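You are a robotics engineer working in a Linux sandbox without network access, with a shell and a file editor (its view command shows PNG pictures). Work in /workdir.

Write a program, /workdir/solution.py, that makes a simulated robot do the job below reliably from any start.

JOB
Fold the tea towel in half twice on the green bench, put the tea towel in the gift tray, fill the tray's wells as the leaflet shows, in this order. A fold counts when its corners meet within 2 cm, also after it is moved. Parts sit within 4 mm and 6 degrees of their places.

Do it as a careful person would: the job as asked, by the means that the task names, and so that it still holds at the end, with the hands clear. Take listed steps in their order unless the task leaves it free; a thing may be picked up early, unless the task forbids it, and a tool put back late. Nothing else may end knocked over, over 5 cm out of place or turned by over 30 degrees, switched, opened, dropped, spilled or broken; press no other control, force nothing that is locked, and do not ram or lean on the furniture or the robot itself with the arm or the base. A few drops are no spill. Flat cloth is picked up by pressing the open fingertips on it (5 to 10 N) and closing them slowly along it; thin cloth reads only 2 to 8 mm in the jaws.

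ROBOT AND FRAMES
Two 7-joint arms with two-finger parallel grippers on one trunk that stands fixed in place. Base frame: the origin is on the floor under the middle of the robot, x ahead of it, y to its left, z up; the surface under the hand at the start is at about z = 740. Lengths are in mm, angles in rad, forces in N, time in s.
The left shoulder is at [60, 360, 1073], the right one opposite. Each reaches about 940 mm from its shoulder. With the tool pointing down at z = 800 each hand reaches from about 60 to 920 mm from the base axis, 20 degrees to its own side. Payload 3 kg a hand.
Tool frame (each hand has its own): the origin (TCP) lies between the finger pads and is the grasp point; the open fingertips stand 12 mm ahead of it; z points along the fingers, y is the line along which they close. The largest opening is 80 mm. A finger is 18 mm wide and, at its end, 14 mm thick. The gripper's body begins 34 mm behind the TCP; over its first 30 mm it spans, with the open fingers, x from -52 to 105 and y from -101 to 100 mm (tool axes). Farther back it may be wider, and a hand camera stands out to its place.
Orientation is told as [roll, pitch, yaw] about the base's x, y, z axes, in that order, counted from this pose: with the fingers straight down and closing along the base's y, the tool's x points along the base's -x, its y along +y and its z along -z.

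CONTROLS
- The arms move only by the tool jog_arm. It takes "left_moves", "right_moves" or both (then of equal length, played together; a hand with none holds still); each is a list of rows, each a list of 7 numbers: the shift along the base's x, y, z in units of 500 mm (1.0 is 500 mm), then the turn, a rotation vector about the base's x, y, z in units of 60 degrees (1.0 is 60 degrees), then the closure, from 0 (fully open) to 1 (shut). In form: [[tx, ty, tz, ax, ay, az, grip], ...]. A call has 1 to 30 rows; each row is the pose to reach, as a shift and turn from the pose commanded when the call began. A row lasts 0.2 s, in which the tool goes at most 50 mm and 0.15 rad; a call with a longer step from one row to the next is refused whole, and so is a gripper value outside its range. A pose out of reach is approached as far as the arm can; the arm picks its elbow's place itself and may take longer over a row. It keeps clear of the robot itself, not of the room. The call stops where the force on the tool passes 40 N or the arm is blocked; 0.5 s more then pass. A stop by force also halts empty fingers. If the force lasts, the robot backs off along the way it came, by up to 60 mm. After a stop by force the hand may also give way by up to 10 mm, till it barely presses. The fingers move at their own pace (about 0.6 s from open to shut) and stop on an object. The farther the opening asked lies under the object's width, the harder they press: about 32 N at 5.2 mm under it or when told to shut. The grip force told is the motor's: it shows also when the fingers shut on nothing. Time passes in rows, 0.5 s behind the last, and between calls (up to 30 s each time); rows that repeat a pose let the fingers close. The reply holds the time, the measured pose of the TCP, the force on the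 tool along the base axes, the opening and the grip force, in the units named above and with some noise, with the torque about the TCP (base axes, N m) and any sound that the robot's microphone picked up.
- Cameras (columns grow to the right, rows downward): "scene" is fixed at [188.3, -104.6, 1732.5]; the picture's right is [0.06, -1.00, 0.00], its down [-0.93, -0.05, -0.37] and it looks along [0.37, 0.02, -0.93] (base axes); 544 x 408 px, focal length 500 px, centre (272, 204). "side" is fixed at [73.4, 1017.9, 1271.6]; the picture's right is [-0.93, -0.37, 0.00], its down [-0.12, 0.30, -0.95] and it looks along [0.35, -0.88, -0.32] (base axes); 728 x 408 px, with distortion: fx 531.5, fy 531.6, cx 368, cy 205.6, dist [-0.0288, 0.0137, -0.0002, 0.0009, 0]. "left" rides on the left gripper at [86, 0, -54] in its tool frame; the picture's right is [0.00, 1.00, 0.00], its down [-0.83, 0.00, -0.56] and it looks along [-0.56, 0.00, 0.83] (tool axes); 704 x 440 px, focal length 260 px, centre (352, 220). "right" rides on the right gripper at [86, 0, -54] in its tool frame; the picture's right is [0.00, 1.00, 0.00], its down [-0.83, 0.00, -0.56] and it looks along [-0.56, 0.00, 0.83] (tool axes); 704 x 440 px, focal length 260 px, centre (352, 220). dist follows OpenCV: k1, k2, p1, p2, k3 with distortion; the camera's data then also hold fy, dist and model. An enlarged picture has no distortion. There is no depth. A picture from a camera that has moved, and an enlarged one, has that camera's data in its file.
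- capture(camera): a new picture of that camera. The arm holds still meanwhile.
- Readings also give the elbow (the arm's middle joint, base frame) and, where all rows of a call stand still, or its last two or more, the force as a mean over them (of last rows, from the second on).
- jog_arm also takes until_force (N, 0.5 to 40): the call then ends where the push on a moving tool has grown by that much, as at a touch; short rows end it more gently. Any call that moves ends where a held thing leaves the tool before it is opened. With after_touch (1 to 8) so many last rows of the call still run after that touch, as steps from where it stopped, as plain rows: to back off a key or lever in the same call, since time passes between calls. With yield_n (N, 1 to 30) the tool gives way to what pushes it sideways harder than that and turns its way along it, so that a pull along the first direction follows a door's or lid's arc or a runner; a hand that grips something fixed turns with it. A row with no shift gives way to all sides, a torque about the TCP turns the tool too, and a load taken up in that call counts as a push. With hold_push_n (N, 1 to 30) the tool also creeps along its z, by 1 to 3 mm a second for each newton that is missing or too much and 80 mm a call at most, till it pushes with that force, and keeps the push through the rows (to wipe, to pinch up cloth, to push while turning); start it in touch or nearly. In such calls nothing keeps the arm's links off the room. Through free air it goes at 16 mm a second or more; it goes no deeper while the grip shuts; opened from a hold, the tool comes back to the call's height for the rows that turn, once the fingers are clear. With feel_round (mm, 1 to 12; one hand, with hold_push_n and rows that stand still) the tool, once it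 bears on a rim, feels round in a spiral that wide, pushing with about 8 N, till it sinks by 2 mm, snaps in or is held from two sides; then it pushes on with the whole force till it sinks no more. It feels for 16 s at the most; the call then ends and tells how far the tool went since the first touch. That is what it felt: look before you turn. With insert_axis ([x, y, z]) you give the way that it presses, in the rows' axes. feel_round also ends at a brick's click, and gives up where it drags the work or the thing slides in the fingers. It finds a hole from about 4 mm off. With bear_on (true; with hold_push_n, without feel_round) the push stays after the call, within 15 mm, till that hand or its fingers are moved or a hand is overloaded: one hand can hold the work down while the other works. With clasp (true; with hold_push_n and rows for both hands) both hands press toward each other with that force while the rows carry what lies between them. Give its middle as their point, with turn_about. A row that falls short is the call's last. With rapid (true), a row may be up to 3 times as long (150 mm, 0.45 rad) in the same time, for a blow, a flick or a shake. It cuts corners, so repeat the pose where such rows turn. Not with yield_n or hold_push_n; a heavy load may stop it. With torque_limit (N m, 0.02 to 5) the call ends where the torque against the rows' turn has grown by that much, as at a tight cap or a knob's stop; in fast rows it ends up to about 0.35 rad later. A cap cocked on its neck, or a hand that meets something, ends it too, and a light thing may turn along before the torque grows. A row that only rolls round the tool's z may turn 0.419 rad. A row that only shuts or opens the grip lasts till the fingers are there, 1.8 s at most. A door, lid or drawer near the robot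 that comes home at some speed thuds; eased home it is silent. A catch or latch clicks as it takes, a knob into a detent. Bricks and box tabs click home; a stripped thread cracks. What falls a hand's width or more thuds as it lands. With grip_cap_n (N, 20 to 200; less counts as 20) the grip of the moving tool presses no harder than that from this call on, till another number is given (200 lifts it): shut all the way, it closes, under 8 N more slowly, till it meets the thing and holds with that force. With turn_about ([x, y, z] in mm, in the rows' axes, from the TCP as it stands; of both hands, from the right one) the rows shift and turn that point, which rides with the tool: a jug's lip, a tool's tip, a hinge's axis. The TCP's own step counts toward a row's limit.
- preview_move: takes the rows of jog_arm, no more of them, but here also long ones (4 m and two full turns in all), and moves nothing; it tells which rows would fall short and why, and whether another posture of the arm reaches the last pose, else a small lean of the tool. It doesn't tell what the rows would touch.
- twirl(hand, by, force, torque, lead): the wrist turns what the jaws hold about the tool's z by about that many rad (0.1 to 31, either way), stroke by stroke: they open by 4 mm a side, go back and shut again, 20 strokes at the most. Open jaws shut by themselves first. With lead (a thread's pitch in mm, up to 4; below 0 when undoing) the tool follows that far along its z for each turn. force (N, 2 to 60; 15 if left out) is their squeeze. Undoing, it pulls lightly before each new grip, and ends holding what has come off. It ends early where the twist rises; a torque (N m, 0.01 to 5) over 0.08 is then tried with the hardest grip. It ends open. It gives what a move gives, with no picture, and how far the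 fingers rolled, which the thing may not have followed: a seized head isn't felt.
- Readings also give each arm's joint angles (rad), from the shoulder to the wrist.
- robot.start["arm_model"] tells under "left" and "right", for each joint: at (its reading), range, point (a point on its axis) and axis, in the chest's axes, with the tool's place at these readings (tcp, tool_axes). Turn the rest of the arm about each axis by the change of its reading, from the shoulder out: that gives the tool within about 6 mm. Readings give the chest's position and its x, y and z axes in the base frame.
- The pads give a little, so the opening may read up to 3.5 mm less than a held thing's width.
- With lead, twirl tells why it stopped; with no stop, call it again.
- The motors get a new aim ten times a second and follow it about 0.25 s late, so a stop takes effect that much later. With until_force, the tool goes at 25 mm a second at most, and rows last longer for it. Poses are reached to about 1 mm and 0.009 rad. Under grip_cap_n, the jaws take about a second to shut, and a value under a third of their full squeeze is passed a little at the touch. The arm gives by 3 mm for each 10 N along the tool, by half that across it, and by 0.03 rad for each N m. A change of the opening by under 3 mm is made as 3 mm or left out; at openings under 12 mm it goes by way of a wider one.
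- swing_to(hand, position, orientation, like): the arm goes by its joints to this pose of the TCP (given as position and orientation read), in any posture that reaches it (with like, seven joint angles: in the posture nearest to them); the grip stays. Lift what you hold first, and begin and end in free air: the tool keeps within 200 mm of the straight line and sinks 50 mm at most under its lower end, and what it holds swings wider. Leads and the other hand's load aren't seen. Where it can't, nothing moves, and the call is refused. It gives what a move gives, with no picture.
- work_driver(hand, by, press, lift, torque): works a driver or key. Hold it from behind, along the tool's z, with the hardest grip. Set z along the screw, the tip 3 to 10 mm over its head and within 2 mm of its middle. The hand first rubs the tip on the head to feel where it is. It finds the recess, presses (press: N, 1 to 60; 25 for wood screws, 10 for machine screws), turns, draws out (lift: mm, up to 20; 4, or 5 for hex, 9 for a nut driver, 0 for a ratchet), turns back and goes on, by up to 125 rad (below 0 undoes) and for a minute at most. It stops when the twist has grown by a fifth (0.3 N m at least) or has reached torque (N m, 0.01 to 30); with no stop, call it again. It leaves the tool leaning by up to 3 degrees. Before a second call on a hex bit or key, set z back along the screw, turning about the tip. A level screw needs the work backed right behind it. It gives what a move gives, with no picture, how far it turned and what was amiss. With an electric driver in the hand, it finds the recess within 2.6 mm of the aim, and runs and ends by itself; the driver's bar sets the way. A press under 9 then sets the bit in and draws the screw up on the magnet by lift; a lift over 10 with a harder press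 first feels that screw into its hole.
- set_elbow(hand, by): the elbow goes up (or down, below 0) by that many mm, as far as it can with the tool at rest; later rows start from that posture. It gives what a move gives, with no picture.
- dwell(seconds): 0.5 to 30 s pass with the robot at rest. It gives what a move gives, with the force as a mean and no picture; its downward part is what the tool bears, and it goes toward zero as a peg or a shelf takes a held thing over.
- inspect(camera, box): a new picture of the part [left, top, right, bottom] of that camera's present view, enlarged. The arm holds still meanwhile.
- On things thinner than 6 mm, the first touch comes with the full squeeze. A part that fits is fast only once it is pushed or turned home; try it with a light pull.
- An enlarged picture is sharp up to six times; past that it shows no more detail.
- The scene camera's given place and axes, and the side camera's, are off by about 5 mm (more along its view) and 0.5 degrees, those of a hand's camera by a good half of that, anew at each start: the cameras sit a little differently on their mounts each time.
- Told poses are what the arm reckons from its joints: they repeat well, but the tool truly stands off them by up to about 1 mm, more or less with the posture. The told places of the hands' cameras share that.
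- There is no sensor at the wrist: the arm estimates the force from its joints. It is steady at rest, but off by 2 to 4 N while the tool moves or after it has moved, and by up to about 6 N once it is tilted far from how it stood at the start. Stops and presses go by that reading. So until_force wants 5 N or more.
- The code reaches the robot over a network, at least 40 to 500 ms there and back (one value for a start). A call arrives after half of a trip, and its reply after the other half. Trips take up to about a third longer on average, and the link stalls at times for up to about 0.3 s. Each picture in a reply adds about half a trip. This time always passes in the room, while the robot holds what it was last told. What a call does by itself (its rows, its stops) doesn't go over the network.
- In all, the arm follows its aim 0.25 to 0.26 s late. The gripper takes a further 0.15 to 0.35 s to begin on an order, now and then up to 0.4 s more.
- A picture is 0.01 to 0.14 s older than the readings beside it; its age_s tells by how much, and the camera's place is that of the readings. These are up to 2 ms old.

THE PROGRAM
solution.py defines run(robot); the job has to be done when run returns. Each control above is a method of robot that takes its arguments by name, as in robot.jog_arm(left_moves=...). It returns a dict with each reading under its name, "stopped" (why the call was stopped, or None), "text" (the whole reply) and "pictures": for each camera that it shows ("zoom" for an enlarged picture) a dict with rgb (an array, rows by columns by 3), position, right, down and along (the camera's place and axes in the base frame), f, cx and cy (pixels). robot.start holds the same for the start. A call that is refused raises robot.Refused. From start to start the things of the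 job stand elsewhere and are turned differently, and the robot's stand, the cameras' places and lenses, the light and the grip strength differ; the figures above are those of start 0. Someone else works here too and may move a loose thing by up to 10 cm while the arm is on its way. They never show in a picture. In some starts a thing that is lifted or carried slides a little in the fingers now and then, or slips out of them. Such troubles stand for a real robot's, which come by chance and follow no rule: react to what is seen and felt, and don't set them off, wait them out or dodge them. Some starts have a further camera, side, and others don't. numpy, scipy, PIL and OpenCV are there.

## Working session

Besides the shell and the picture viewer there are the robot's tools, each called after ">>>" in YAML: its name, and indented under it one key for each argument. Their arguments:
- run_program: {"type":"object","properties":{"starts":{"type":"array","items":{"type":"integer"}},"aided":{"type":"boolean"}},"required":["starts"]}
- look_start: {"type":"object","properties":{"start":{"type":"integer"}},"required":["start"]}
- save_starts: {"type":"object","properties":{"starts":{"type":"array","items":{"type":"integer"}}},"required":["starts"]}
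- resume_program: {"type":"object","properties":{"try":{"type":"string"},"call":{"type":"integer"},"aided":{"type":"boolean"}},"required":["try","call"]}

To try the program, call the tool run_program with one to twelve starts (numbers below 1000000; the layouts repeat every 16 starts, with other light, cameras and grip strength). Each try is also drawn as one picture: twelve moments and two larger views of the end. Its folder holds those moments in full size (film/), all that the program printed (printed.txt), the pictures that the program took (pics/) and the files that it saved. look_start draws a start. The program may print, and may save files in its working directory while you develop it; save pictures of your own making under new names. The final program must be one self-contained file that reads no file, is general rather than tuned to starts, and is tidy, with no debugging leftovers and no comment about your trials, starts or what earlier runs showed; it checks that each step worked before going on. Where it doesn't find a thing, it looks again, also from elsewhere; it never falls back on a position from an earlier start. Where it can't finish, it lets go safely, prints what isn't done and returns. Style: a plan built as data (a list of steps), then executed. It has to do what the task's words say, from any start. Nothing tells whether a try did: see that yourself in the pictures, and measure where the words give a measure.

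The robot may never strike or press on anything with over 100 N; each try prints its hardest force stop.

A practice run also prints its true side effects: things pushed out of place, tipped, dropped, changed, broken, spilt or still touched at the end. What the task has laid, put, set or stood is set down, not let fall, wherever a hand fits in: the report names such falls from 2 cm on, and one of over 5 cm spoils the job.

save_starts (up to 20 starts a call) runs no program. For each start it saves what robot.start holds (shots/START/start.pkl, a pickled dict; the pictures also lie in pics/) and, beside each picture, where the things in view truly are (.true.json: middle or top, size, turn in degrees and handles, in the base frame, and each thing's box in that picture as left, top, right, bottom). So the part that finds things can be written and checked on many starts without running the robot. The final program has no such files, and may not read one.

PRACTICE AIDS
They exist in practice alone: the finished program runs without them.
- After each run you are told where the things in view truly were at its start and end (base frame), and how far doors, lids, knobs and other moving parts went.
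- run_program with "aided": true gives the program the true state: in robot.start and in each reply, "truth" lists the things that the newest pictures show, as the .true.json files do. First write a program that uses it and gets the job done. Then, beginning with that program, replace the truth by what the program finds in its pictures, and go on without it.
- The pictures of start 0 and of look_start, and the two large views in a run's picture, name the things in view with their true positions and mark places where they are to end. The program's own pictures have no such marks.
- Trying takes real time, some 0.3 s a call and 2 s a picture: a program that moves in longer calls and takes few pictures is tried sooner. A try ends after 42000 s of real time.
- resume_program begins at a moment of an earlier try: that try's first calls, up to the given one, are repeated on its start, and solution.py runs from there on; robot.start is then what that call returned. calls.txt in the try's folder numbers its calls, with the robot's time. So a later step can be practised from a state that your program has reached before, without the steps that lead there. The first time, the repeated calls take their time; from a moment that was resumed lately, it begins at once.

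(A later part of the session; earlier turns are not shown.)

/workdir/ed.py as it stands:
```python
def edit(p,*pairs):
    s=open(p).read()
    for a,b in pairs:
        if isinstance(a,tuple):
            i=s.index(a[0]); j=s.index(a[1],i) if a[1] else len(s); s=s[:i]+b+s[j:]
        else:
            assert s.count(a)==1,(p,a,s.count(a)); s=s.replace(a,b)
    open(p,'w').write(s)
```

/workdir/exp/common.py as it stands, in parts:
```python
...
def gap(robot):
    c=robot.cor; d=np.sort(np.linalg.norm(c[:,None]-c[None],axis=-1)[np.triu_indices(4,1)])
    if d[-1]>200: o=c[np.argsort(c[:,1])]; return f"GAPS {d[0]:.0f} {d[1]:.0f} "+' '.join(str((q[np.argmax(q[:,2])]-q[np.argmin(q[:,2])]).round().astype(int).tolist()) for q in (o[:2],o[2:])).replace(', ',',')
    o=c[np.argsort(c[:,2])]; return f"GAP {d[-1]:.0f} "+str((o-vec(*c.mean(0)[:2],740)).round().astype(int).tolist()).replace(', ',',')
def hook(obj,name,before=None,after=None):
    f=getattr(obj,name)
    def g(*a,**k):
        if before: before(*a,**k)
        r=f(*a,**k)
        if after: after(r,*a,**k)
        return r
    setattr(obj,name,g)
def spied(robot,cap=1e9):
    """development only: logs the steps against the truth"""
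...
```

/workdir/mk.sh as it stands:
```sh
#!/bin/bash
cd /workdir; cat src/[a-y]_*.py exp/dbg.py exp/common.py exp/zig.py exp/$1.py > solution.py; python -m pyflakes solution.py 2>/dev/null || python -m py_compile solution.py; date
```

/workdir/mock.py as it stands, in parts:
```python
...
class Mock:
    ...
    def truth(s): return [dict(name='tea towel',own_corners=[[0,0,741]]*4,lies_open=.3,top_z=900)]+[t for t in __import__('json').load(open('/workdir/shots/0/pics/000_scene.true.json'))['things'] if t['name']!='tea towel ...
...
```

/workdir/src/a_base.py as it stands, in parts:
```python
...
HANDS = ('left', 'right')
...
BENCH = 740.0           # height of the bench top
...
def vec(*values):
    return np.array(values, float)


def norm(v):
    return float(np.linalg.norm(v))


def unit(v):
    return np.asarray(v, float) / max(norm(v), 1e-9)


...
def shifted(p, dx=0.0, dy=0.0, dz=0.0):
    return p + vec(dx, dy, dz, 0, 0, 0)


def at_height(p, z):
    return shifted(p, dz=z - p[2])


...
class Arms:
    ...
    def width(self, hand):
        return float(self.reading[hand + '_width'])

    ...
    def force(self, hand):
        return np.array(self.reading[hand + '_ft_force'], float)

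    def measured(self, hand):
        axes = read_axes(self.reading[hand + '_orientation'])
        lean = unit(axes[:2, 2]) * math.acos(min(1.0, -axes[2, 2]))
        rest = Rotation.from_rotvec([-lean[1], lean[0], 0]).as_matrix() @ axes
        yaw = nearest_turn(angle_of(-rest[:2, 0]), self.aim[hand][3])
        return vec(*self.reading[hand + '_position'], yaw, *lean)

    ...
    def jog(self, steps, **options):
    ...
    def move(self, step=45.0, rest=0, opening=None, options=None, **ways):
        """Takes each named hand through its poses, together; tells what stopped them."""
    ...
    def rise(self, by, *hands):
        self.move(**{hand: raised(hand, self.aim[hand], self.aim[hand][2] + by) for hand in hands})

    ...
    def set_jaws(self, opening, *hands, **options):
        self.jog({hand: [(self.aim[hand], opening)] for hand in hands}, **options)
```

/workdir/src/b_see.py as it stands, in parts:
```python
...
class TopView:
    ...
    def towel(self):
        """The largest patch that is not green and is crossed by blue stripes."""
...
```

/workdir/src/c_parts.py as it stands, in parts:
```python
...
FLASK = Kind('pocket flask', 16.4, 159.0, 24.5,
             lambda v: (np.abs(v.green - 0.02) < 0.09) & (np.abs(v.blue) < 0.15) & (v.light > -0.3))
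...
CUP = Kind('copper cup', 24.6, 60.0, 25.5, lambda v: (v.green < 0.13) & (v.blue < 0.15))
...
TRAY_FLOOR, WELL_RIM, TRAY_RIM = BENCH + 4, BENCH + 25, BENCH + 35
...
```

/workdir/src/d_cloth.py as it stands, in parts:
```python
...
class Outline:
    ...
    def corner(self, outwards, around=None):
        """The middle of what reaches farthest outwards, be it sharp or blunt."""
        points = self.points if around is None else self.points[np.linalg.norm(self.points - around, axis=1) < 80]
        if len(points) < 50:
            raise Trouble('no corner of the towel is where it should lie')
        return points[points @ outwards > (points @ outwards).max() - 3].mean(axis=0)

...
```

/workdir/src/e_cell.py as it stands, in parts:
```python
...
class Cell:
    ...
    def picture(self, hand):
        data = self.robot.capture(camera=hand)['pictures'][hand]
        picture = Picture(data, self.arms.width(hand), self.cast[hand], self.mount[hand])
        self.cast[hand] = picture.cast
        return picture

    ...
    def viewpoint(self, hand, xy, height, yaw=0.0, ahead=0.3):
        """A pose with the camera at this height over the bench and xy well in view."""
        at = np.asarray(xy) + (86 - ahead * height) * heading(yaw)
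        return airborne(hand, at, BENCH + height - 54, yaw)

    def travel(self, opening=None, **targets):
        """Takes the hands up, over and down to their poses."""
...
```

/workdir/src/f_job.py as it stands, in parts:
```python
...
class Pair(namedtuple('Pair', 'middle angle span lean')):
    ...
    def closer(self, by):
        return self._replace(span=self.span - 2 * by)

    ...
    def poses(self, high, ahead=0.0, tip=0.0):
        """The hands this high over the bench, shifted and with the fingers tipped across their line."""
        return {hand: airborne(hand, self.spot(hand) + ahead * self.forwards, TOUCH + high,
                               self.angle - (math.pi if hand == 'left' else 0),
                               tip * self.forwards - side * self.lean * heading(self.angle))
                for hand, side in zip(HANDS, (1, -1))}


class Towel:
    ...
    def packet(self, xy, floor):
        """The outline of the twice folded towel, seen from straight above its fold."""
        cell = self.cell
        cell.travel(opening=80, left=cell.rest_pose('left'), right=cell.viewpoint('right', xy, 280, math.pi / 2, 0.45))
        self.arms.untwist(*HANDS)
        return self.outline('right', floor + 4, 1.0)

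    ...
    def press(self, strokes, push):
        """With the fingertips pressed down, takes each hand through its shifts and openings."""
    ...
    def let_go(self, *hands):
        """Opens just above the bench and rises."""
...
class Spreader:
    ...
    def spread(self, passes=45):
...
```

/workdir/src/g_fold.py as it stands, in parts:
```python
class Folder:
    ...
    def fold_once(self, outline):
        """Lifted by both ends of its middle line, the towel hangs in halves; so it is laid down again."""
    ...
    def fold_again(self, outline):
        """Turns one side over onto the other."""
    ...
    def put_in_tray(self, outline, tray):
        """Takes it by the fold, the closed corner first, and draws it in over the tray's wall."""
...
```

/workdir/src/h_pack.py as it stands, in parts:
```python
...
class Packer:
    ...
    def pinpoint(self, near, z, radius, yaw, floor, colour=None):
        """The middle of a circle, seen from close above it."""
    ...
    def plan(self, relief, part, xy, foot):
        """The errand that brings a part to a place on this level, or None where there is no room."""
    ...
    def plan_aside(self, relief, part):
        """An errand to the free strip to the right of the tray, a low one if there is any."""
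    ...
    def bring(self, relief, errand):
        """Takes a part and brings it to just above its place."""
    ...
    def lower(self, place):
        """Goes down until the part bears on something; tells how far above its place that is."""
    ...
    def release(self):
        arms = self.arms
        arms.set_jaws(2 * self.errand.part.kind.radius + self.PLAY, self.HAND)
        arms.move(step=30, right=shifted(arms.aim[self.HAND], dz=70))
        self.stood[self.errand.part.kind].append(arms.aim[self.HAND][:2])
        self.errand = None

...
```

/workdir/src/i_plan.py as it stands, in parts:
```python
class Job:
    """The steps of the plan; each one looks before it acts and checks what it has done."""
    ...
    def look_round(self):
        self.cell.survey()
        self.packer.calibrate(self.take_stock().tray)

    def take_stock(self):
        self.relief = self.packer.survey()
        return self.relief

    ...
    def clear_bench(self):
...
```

```bash
cd /workdir; cat > exp/x1.py <<'E'
def seat_test(robot,j):
    k=j.packer; arms=k.arms; R=j.take_stock(); f=lambda v:np.round(v,1).tolist()
    cup=min((p for p in R.parts if p.kind is CUP and k.plan(R,p,R.tray.wells[2],TRAY_FLOOR)),key=lambda p:p.xy[0]); e=k.plan(R,cup,R.tray.wells[2],TRAY_FLOOR); place=e.place
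    def state():
        c=min(robot.T['copper cup'],key=lambda t:norm(t['centre'][:2]-place[:2])); return c['tilt'],f(c['centre'][:2]),f([t for t in robot.T['gift tray'] if 'centre' in t][0]['centre'][:2])
    place[:2]=k.pinpoint(R.tray.wells[2],WELL_RIM,22.0,place[3],940); print(' well',f(place[:4])); k.bring(R,e); print(' pick',f(e.pick[:4]))
    for i,off in enumerate([(0,0),(1.3,0),(-1.3,0),(0,1.3),(0,-1.3),(2.4,0),(-2.4,0),(0,2.4),(0,-2.4),(3.6,0),(-3.6,0),(0,3.6),(0,-3.6)]):
        t=shifted(place,*off); arms.move(right=[at_height(p,place[2]+36) for p in (arms.aim['right'],t)],rest=1)
        if not i: j.cell.picture('right')
        err=arms.measured('right')-t; arms.move(step=4,options={'until_force':6},right=shifted(t,dz=-5)); m=arms.measured('right')-place
        print(' try',off,'err',f(err[:2]),f(err[4:]*50),'at',f(m[:3]),*state())
        if m[2]>3:
            t0=robot.t; s=arms.jog({'right':[(arms.aim['right'],0)]*5},hold_push_n=8,feel_round=4,insert_axis=[0,0,-1]); m=arms.measured('right')-place
            print('   feel',f(m[:3]),round(robot.t-t0),*state(),s,[l for l in arms.reading['text'].split('\n') if 'feel' in l or 'felt' in l or 'spiral' in l])
        if m[2]>3: arms.move(right=[shifted(arms.aim['right'],dz=6),shifted(place,dz=25)]); print('   again',k.lower(place))
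        arms.set_jaws(71,'right'); arms.move(right=[shifted(arms.aim['right'],dz=40)]); was=place[:2].copy()
        place[:2]=k.pinpoint(place[:2],TRAY_FLOOR+60,CUP.radius,place[3],890); print('   seen',f(place[:2]-was),*state())
        arms.move(right=[shifted(place,dz=30),place],step=20,rest=1); arms.set_jaws(0,'right')
    k.release()
def drag_test(robot,j):
    k=j.packer; arms=k.arms; f=lambda v:np.round(v,1).tolist(); R=j.take_stock()
    fl=[p for p in R.parts if p.kind is FLASK][0]; e=k.plan_aside(R,fl); k.bring(R,e); place=e.place; print(' place',f(place))
    def state(tag): t=robot.T['pocket flask'][0]; print(' ',tag,t['tilt'],f(t['centre']-arms.measured('right')[:3]),t['foot_top_z'],f(arms.force('right')),arms.reading['right_torque'],arms.width('right'))
    for up in 7,6,7:
        arms.move(right=[shifted(place,dz=up),shifted(place,200,0,up)],rest=1); j.cell.picture('right'); state('held')
        arms.set_jaws(38,'right'); arms.set_jaws(0,'right'); state('slid')
        arms.move(right=shifted(place,0,0,up-(up==6)*0.7),rest=1); j.cell.picture('right'); state('dragged')
        state(f'lower {k.lower(place):.1f}')
        for _ in range(4):
            if robot.T['pocket flask'][0]['tilt']<4: break
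            arms.move(step=4,rest=1,right=shifted(arms.aim['right'],12)); state('back'); j.cell.picture('right')
        arms.set_jaws(55,'right'); arms.move(right=arms.aim['right'],rest=5); state('free')
        arms.move(right=shifted(arms.aim['right'],dz=40)); place[:2]=robot.T['pocket flask'][0]['centre'][:2]
        arms.move(right=[shifted(place,dz=40),place],step=20,rest=1); arms.set_jaws(0,'right')
    k.release()
def towel_test(robot,j,full):
    def layers(tag):
        q=robot.cor[S['order']]; d=(q-q[0])[:,:2]; f=lambda v:','.join(f'{x:.0f}' for x in v); print(f" >{tag} y{f(d[1:,1])} x{f(d[1:,0])} z{f(q[:,2]-740)} {gap(robot)[:6]}")
    S={}
    def first(*a): q=robot.cor; i=np.argsort(q[:,1]); R,L=sorted(i[:2],key=lambda k:-q[k,2]),sorted(i[2:],key=lambda k:q[k,2]); S['order']=L+R
    hook(Folder,'fold_again',before=first); hook(Folder,'stroke_down',before=lambda f,p:(S.update(end=p),layers('laid')),after=lambda *a:layers('fold'))
    hook(Towel,'rake',after=lambda r,t,h,*a:print(' rake',[t.arms.width(h) for h in HANDS]))
    def low_look(o,floor):
        c=o.corner(unit(vec(-1,1))); j.cell.travel(opening=80,right=j.cell.viewpoint('right',c+(15,0),112+floor-BENCH,math.pi/2,1.9)); j.cell.picture('right')
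    j.clear_bench(); j.spread(); j.fold_once(); t,arms=j.towel,j.cell.arms
    o=j.folder.fold_again(j.outline); low_look(o,BENCH); p=S['end'].closer(-3)
    def settle(tag): arms.rise(40,'right'); arms.move(right=arms.aim['right'],rest=4); layers(tag)
    j.cell.travel(opening=0,right=p.poses(14,-17)['right']); t.press({'right':[(vec(0,0),0)]*22},25.0); layers('under'); settle('press')
    j.cell.travel(opening=38,right=p.poses(14,-8)['right']); t.press({'right':[(vec(0,0),w) for w in (38,32,26,20,*((12,4,0) if full else (16,)))]},9.0); layers(f"ridge{arms.width('right')}")
    t.press({'right':[(vec(0,0),w) for w in (*((6,13,20) if full else ()),26,32,38,44,50)]},9.0); settle('pleat')
    o=t.packet(o.middle,BENCH); low_look(o,BENCH); o=j.folder.put_in_tray(o,j.relief.tray); layers('tray'); low_look(o,TRAY_FLOOR)
def run(robot):
    robot,S,true=spied(robot,520); j=Job(robot); x=np.array(robot.start['left_position'])
    Job.is_in_the_way=lambda s,p:p.xy[1]>s.towel.right_y-150 or p.xy[1]>s.towel.tray_side-60 and p.xy[0]-s.cell.near<440 or p.kind is FLASK and p.xy[0]-s.cell.near<430 and p.xy[1]>s.relief.tray.compartment[1]-200
    try:
        j.look_round()
        if min(norm(x-(529,317,1081)),norm(x-(503,263,1078)))<3:
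            for test in seat_test,drag_test:
                try: test(robot,j)
                except Exception: print('CRASH',traceback.format_exc()[-600:]); j.let_go()
        else: towel_test(robot,j,int(x[0])%2)
    except Enough: print('enough')
    except Exception: print('CRASH',traceback.format_exc()[-600:])
E
./mk.sh x1; python - <<'E'
from dev import *
print([t for t in truth(7) if 'tray' in t['name'] or 'flask' in t['name']])
E
```

```text
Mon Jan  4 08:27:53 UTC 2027
[{'name': 'gift tray', 'top': [450.0, -143.0, 744.0], 'size': [202.0, 270.0], 'yaw': 90.0}, {'name': 'pocket flask', 'centre': [647.0, -230.0, 820.0], 'size': [49.0, 49.0, 160.0], 'yaw': -120.0, 'tilt': 0, 'foot_top_z': [740.0, 900.0]}, {'name': 'gift tray', 'centre': [450.0, -180.0, 757.0], 'size': [285.0, 280.0, 35.0], 'yaw': -90.0, 'tilt': 0, 'foot_top_z': [740.0, 775.0]}]
```

```bash
cd /workdir; python - <<'E'
from ed import edit
edit('exp/x1.py',("f([t for t in robot.T['gift tray'] if 'centre' in t][0]['centre'][:2])","f([t.get('top',t.get('centre')) for t in robot.T['gift tray']][0][:2])"))
E
./mk.sh x1
```

```text
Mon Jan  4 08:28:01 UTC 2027
```

>>> run_program:
  starts: [122,135,128,132,133,138,139,140,142,144,148,151]
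  aided: true

```text
start 122: the program ran to its end; ended at 486 s after 224 calls; force stops 0; side effects: none; picture: runs/164_start122/film.png
truly, at the start (base frame, mm): tea towel middle [442.0, 311.0, 760.0], its own corners [[369.0, 252.0, 741.0], [430.0, 189.0, 743.0], [471.0, 426.0, 741.0], [377.0, 399.0, 741.0]], 25% lying open; green bench top [645.0, 100.0, 740.0], turned 90.0 degrees; gift tray top [450.0, -143.0, 744.0], turned 90.0 degrees; copper cup middle [710.0, -24.0, 770.0], turned 68.0 degrees; copper cup middle [703.0, -132.0, 770.0], turned 119.0 degrees; tea tin middle [498.0, 54.0, 775.0], turned 158.0 degrees; pocket flask middle [541.0, 152.0, 820.0], turned -77.0 degrees; gift tray middle [450.0, -180.0, 757.0], turned -90.0 degrees; gift leaflet middle [871.0, 0.0, 873.0], turned -91.0 degrees
truly, at the end (base frame, mm): tea towel middle [442.0, 311.0, 760.0], its own corners [[369.0, 252.0, 741.0], [430.0, 189.0, 743.0], [471.0, 426.0, 741.0], [377.0, 399.0, 741.0]], 25% lying open; green bench top [645.0, 100.0, 740.0], turned 90.0 degrees; gift tray top [454.0, -148.0, 744.0], turned 86.0 degrees; copper cup middle [710.0, -24.0, 770.0], turned 68.0 degrees; copper cup middle [414.0, -284.0, 780.0], turned 93.0 degrees; tea tin middle [498.0, 54.0, 775.0], turned 158.0 degrees; pocket flask middle [416.0, -467.0, 820.0], turned -77.0 degrees; gift tray middle [451.0, -185.0, 757.0], turned -94.0 degrees

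start 135: the program ran to its end; ended at 391 s after 243 calls; force stops 0; side effects: none; picture: runs/164_start135/film.png
truly, at the start (base frame, mm): tea towel middle [551.0, 345.0, 758.0], its own corners [[474.0, 295.0, 741.0], [547.0, 245.0, 741.0], [571.0, 462.0, 741.0], [491.0, 441.0, 748.0]], 27% lying open; green bench top [645.0, 100.0, 740.0], turned 90.0 degrees; gift tray top [450.0, -143.0, 744.0], turned 90.0 degrees; copper cup middle [656.0, -19.0, 770.0], turned 32.0 degrees; copper cup middle [499.0, 68.0, 770.0], turned -149.0 degrees; tea tin middle [680.0, -127.0, 775.0], turned 78.0 degrees; pocket flask middle [647.0, -230.0, 820.0], turned -120.0 degrees; gift tray middle [450.0, -180.0, 757.0], turned -90.0 degrees
truly, at the end (base frame, mm): tea towel middle [551.0, 345.0, 758.0], its own corners [[474.0, 295.0, 741.0], [547.0, 245.0, 741.0], [571.0, 462.0, 741.0], [491.0, 441.0, 748.0]], 27% lying open; green bench top [645.0, 100.0, 740.0], turned 90.0 degrees; gift tray top [447.0, -141.0, 744.0], turned 89.0 degrees; copper cup middle [656.0, -19.0, 770.0], turned 32.0 degrees; copper cup middle [412.0, -279.0, 774.0], turned -135.0 degrees; tea tin middle [680.0, -127.0, 775.0], turned 78.0 degrees; pocket flask middle [529.0, -474.0, 820.0], turned -119.0 degrees; gift tray middle [446.0, -178.0, 757.0], turned -91.0 degrees; large mug box middle [940.0, -450.0, 840.0], turned -91.0 degrees; large mug box middle [940.0, -340.0, 840.0], turned -88.0 degrees

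start 128: the program ran to its end; ended at 670 s after 291 calls; force stops 0; side effects: none; picture: runs/164_start128/film.png
truly, at the start (base frame, mm): tea towel middle [498.0, 166.0, 758.0], its own corners [[425.0, 120.0, 741.0], [477.0, 52.0, 741.0], [504.0, 241.0, 741.0], [437.0, 270.0, 742.0]], 26% lying open; green bench top [695.0, -50.0, 740.0], turned 90.0 degrees; gift tray top [500.0, -293.0, 744.0], turned 90.0 degrees; copper cup middle [760.0, -293.0, 770.0], turned -135.0 degrees; copper cup middle [707.0, -94.0, 770.0], turned 84.0 degrees; tea tin middle [729.0, -210.0, 775.0], turned -135.0 degrees; pocket flask middle [740.0, -417.0, 820.0], turned -178.0 degrees; gift tray middle [500.0, -330.0, 757.0], turned -90.0 degrees; gift leaflet middle [929.0, -148.0, 873.0], turned -89.0 degrees
truly, at the end (base frame, mm): tea towel middle [593.0, 306.0, 744.0], its own corners [[711.0, 65.0, 741.0], [416.0, 118.0, 752.0], [512.0, 439.0, 741.0], [684.0, 432.0, 756.0]], 73% lying open; green bench top [695.0, -50.0, 740.0], turned 90.0 degrees; gift tray top [500.0, -293.0, 744.0], turned 90.0 degrees; copper cup middle [760.0, -293.0, 770.0], turned -135.0 degrees; copper cup middle [600.0, -618.0, 770.0], turned 81.0 degrees; tea tin middle [509.0, -619.0, 775.0], turned -138.0 degrees; pocket flask middle [389.0, -619.0, 820.0], turned -177.0 degrees

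start 132: the program ran to its end; ended at 603 s after 259 calls; force stops 0; side effects: none; picture: runs/164_start132/film.png
truly, at the start (base frame, mm): tea towel middle [423.0, 206.0, 757.0], its own corners [[384.0, 123.0, 741.0], [470.0, 92.0, 741.0], [375.0, 312.0, 741.0], [327.0, 231.0, 748.0]], 29% lying open; green bench top [595.0, 50.0, 740.0], turned 90.0 degrees; gift tray top [400.0, -193.0, 744.0], turned 90.0 degrees; copper cup middle [655.0, -164.0, 770.0], turned 138.0 degrees; copper cup middle [638.0, 12.0, 770.0], turned -98.0 degrees; tea tin middle [488.0, -7.0, 775.0], turned 15.0 degrees; pocket flask middle [666.0, -290.0, 820.0], turned -115.0 degrees; gift tray middle [400.0, -230.0, 757.0], turned -90.0 degrees
truly, at the end (base frame, mm): tea towel middle [398.0, -199.0, 749.0], its own corners [[292.0, -145.0, 751.0], [280.0, -135.0, 745.0], [279.0, -135.0, 746.0], [290.0, -128.0, 749.0]], 26% lying open; green bench top [595.0, 50.0, 740.0], turned 90.0 degrees; gift tray top [400.0, -193.0, 744.0], turned 90.0 degrees; copper cup middle [655.0, -164.0, 770.0], turned 138.0 degrees; copper cup middle [443.0, -519.0, 770.0], turned -97.0 degrees; tea tin middle [352.0, -520.0, 775.0], turned 15.0 degrees; pocket flask middle [666.0, -290.0, 820.0], turned -115.0 degrees; gift tray middle [400.0, -230.0, 757.0], turned -90.0 degrees

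start 133: the program ran to its end; ended at 744 s after 267 calls; force stops 0; side effects: none; picture: runs/164_start133/film.png
truly, at the start (base frame, mm): tea towel middle [630.0, 260.0, 760.0], its own corners [[572.0, 206.0, 741.0], [625.0, 150.0, 745.0], [634.0, 376.0, 741.0], [561.0, 388.0, 741.0]], 26% lying open; green bench top [745.0, 0.0, 740.0], turned 90.0 degrees; gift tray top [550.0, -243.0, 744.0], turned 90.0 degrees; copper cup middle [668.0, 50.0, 770.0], turned -118.0 degrees; copper cup middle [748.0, -82.0, 770.0], turned 30.0 degrees; tea tin middle [806.0, 41.0, 775.0], turned -99.0 degrees; pocket flask middle [802.0, -287.0, 820.0], turned 8.0 degrees; gift tray middle [550.0, -280.0, 757.0], turned -90.0 degrees
truly, at the end (base frame, mm): tea towel middle [541.0, -249.0, 749.0], its own corners [[427.0, -192.0, 749.0], [424.0, -208.0, 745.0], [421.0, -210.0, 746.0], [433.0, -160.0, 757.0]], 28% lying open; green bench top [745.0, 0.0, 740.0], turned 90.0 degrees; gift tray top [550.0, -243.0, 744.0], turned 90.0 degrees; copper cup middle [742.0, -563.0, 770.0], turned -118.0 degrees; copper cup middle [561.0, -562.0, 770.0], turned 31.0 degrees; tea tin middle [651.0, -563.0, 775.0], turned -66.0 degrees; pocket flask middle [441.0, -562.0, 820.0], turned 9.0 degrees; gift tray middle [550.0, -280.0, 757.0], turned -90.0 degrees

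start 138: the program ran to its end; ended at 664 s after 280 calls; force stops 0; side effects: none; picture: runs/164_start138/film.png
truly, at the start (base frame, mm): tea towel middle [442.0, 311.0, 760.0], its own corners [[369.0, 253.0, 741.0], [430.0, 189.0, 743.0], [471.0, 426.0, 741.0], [377.0, 399.0, 741.0]], 25% lying open; green bench top [645.0, 100.0, 740.0], turned 90.0 degrees; gift tray top [450.0, -143.0, 744.0], turned 90.0 degrees; copper cup middle [710.0, -24.0, 770.0], turned 68.0 degrees; copper cup middle [703.0, -132.0, 770.0], turned 119.0 degrees; tea tin middle [498.0, 55.0, 775.0], turned 158.0 degrees; pocket flask middle [541.0, 152.0, 820.0], turned -77.0 degrees; gift tray middle [450.0, -180.0, 757.0], turned -90.0 degrees; gift leaflet middle [871.0, 0.0, 873.0], turned -91.0 degrees; large mug box middle [940.0, -340.0, 840.0], turned -88.0 degrees
truly, at the end (base frame, mm): tea towel middle [446.0, -154.0, 749.0], its own corners [[341.0, -81.0, 755.0], [338.0, -84.0, 745.0], [338.0, -81.0, 747.0], [339.0, -77.0, 747.0]], 24% lying open; green bench top [645.0, 100.0, 740.0], turned 90.0 degrees; gift tray top [450.0, -143.0, 744.0], turned 90.0 degrees; copper cup middle [375.0, -471.0, 770.0], turned 68.0 degrees; copper cup middle [703.0, -132.0, 770.0], turned 119.0 degrees; tea tin middle [465.0, -471.0, 775.0], turned 151.0 degrees; pocket flask middle [554.0, -470.0, 820.0], turned -79.0 degrees; gift tray middle [450.0, -180.0, 757.0], turned -90.0 degrees

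start 139: the program ran to its end; ended at 552 s after 226 calls; force stops 0; side effects: none; picture: runs/164_start139/film.png
truly, at the start (base frame, mm): tea towel middle [606.0, 225.0, 758.0], its own corners [[545.0, 158.0, 741.0], [632.0, 135.0, 741.0], [597.0, 332.0, 741.0], [502.0, 306.0, 742.0]], 28% lying open; green bench top [795.0, -50.0, 740.0], turned 90.0 degrees; gift tray top [600.0, -293.0, 744.0], turned 90.0 degrees; copper cup middle [757.0, -24.0, 770.0], turned 55.0 degrees; copper cup middle [896.0, -395.0, 770.0], turned 104.0 degrees; tea tin middle [797.0, -207.0, 775.0], turned 108.0 degrees; pocket flask middle [798.0, -325.0, 820.0], turned 95.0 degrees; gift tray middle [600.0, -330.0, 757.0], turned -90.0 degrees; gift leaflet middle [957.0, -23.0, 873.0], turned -89.0 degrees
truly, at the end (base frame, mm): tea towel middle [594.0, 196.0, 742.0], its own corners [[624.0, -32.0, 744.0], [465.0, -24.0, 754.0], [456.0, 425.0, 741.0], [619.0, 421.0, 743.0]], 74% lying open; green bench top [795.0, -50.0, 740.0], turned 90.0 degrees; gift tray top [600.0, -293.0, 744.0], turned 90.0 degrees; copper cup middle [695.0, -624.0, 770.0], turned 52.0 degrees; copper cup middle [896.0, -395.0, 770.0], turned 104.0 degrees; tea tin middle [604.0, -624.0, 775.0], turned 111.0 degrees; pocket flask middle [484.0, -623.0, 820.0], turned 95.0 degrees

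start 140: the program ran to its end; ended at 538 s after 222 calls; force stops 1, the hardest at 70 N; side effects: none; picture: runs/164_start140/film.png
truly, at the start (base frame, mm): tea towel middle [414.0, 227.0, 755.0], its own corners [[376.0, 155.0, 741.0], [448.0, 114.0, 745.0], [373.0, 339.0, 741.0], [305.0, 349.0, 741.0]], 30% lying open; green bench top [645.0, 0.0, 740.0], turned 90.0 degrees; gift tray top [450.0, -243.0, 744.0], turned 90.0 degrees; copper cup middle [716.0, -53.0, 770.0], turned -96.0 degrees; copper cup middle [708.0, -138.0, 770.0], turned 49.0 degrees; tea tin middle [730.0, -265.0, 775.0], turned 8.0 degrees; pocket flask middle [619.0, -82.0, 820.0], turned 153.0 degrees; gift tray middle [450.0, -280.0, 757.0], turned -90.0 degrees; gift leaflet middle [900.0, -50.0, 873.0], turned -90.0 degrees
truly, at the end (base frame, mm): tea towel middle [546.0, 287.0, 744.0], its own corners [[643.0, 510.0, 743.0], [386.0, 504.0, 741.0], [417.0, 55.0, 741.0], [673.0, 82.0, 750.0]], 85% lying open; green bench top [645.0, 0.0, 740.0], turned 90.0 degrees; gift tray top [450.0, -243.0, 744.0], turned 90.0 degrees; copper cup middle [554.0, -564.0, 770.0], turned -98.0 degrees; copper cup middle [344.0, -562.0, 770.0], turned 30.0 degrees; tea tin middle [730.0, -265.0, 775.0], turned 8.0 degrees; pocket flask middle [434.0, -563.0, 820.0], turned 155.0 degrees

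start 142: the program ran to its end; ended at 702 s after 295 calls; force stops 0; side effects: none; picture: runs/164_start142/film.png
truly, at the start (base frame, mm): tea towel middle [537.0, 359.0, 759.0], its own corners [[463.0, 284.0, 741.0], [571.0, 268.0, 741.0], [516.0, 459.0, 744.0], [419.0, 413.0, 741.0]], 31% lying open; green bench top [745.0, 100.0, 740.0], turned 90.0 degrees; gift tray top [550.0, -143.0, 744.0], turned 90.0 degrees; copper cup middle [614.0, 73.0, 770.0], turned -106.0 degrees; copper cup middle [794.0, 39.0, 770.0], turned -26.0 degrees; tea tin middle [756.0, -54.0, 775.0], turned 26.0 degrees; pocket flask middle [774.0, -317.0, 820.0], turned 109.0 degrees; gift tray middle [550.0, -180.0, 757.0], turned -90.0 degrees
truly, at the end (base frame, mm): tea towel middle [542.0, -159.0, 750.0], its own corners [[429.0, -132.0, 748.0], [428.0, -98.0, 748.0], [426.0, -101.0, 750.0], [439.0, -65.0, 753.0]], 26% lying open; green bench top [745.0, 100.0, 740.0], turned 90.0 degrees; gift tray top [550.0, -143.0, 744.0], turned 90.0 degrees; copper cup middle [738.0, -467.0, 770.0], turned -106.0 degrees; copper cup middle [647.0, -468.0, 770.0], turned -83.0 degrees; tea tin middle [556.0, -466.0, 775.0], turned 25.0 degrees; pocket flask middle [437.0, -466.0, 820.0], turned 107.0 degrees; gift tray middle [550.0, -180.0, 757.0], turned -90.0 degrees

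start 144: the program ran to its end; ended at 667 s after 288 calls; force stops 0; side effects: none; picture: runs/164_start144/film.png
truly, at the start (base frame, mm): tea towel middle [498.0, 166.0, 758.0], its own corners [[425.0, 120.0, 741.0], [477.0, 52.0, 741.0], [504.0, 241.0, 741.0], [437.0, 270.0, 742.0]], 26% lying open; green bench top [695.0, -50.0, 740.0], turned 90.0 degrees; gift tray top [500.0, -293.0, 744.0], turned 90.0 degrees; copper cup middle [760.0, -293.0, 770.0], turned -135.0 degrees; copper cup middle [707.0, -94.0, 770.0], turned 84.0 degrees; tea tin middle [729.0, -210.0, 775.0], turned -135.0 degrees; pocket flask middle [740.0, -417.0, 820.0], turned -178.0 degrees; gift tray middle [500.0, -330.0, 757.0], turned -90.0 degrees
truly, at the end (base frame, mm): tea towel middle [497.0, -298.0, 750.0], its own corners [[391.0, -241.0, 752.0], [377.0, -238.0, 745.0], [377.0, -236.0, 746.0], [390.0, -230.0, 753.0]], 25% lying open; green bench top [695.0, -50.0, 740.0], turned 90.0 degrees; gift tray top [500.0, -293.0, 744.0], turned 90.0 degrees; copper cup middle [760.0, -293.0, 770.0], turned -135.0 degrees; copper cup middle [600.0, -620.0, 770.0], turned 79.0 degrees; tea tin middle [509.0, -620.0, 775.0], turned -138.0 degrees; pocket flask middle [387.0, -620.0, 820.0], turned -177.0 degrees; gift tray middle [500.0, -330.0, 757.0], turned -90.0 degrees

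start 148: the program ran to its end; ended at 134 s after 67 calls; force stops 0; side effects: none; picture: runs/164_start148/film.png
truly, at the start (base frame, mm): tea towel middle [423.0, 206.0, 757.0], its own corners [[384.0, 123.0, 741.0], [470.0, 92.0, 741.0], [375.0, 312.0, 741.0], [327.0, 231.0, 748.0]], 29% lying open; green bench top [595.0, 50.0, 740.0], turned 90.0 degrees; gift tray top [400.0, -193.0, 744.0], turned 90.0 degrees; copper cup middle [655.0, -164.0, 770.0], turned 138.0 degrees; copper cup middle [638.0, 12.0, 770.0], turned -98.0 degrees; tea tin middle [488.0, -7.0, 775.0], turned 15.0 degrees; pocket flask middle [666.0, -290.0, 820.0], turned -115.0 degrees; gift tray middle [400.0, -230.0, 757.0], turned -90.0 degrees; gift leaflet middle [842.0, -62.0, 873.0], turned -93.0 degrees; large mug box middle [890.0, -390.0, 840.0], turned -88.0 degrees
truly, at the end (base frame, mm): tea towel middle [423.0, 206.0, 757.0], its own corners [[384.0, 123.0, 741.0], [470.0, 92.0, 741.0], [375.0, 312.0, 741.0], [327.0, 231.0, 748.0]], 29% lying open; green bench top [595.0, 50.0, 740.0], turned 90.0 degrees; gift tray top [400.0, -193.0, 744.0], turned 90.0 degrees; copper cup middle [655.0, -164.0, 770.0], turned 138.0 degrees; copper cup middle [691.0, 41.0, 770.0], turned -99.0 degrees; tea tin middle [351.0, -515.0, 775.0], turned 16.0 degrees; pocket flask middle [666.0, -290.0, 820.0], turned -115.0 degrees; gift leaflet middle [842.0, -62.0, 873.0], turned -93.0 degrees; gift tray middle [400.0, -230.0, 757.0], turned -90.0 degrees

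start 151: the program ran to its end; ended at 570 s after 236 calls; force stops 0; side effects: none; picture: runs/164_start151/film.png
truly, at the start (base frame, mm): tea towel middle [551.0, 345.0, 758.0], its own corners [[474.0, 295.0, 741.0], [547.0, 245.0, 741.0], [571.0, 462.0, 741.0], [491.0, 441.0, 748.0]], 27% lying open; green bench top [645.0, 100.0, 740.0], turned 90.0 degrees; gift tray top [450.0, -143.0, 744.0], turned 90.0 degrees; copper cup middle [656.0, -19.0, 770.0], turned 32.0 degrees; copper cup middle [499.0, 68.0, 770.0], turned -149.0 degrees; tea tin middle [680.0, -127.0, 775.0], turned 78.0 degrees; pocket flask middle [647.0, -230.0, 820.0], turned -120.0 degrees; gift tray middle [450.0, -180.0, 757.0], turned -90.0 degrees; gift leaflet middle [871.0, 71.0, 873.0], turned -81.0 degrees; large mug box middle [940.0, -340.0, 840.0], turned -88.0 degrees
truly, at the end (base frame, mm): tea towel middle [595.0, 307.0, 750.0], its own corners [[613.0, 126.0, 741.0], [516.0, 183.0, 741.0], [485.0, 335.0, 741.0], [683.0, 498.0, 751.0]], 37% lying open; green bench top [645.0, 100.0, 740.0], turned 90.0 degrees; gift tray top [450.0, -143.0, 744.0], turned 90.0 degrees; copper cup middle [520.0, -467.0, 770.0], turned 29.0 degrees; copper cup middle [610.0, -467.0, 770.0], turned -147.0 degrees; tea tin middle [680.0, -127.0, 775.0], turned 78.0 degrees; pocket flask middle [400.0, -467.0, 820.0], turned -121.0 degrees
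```

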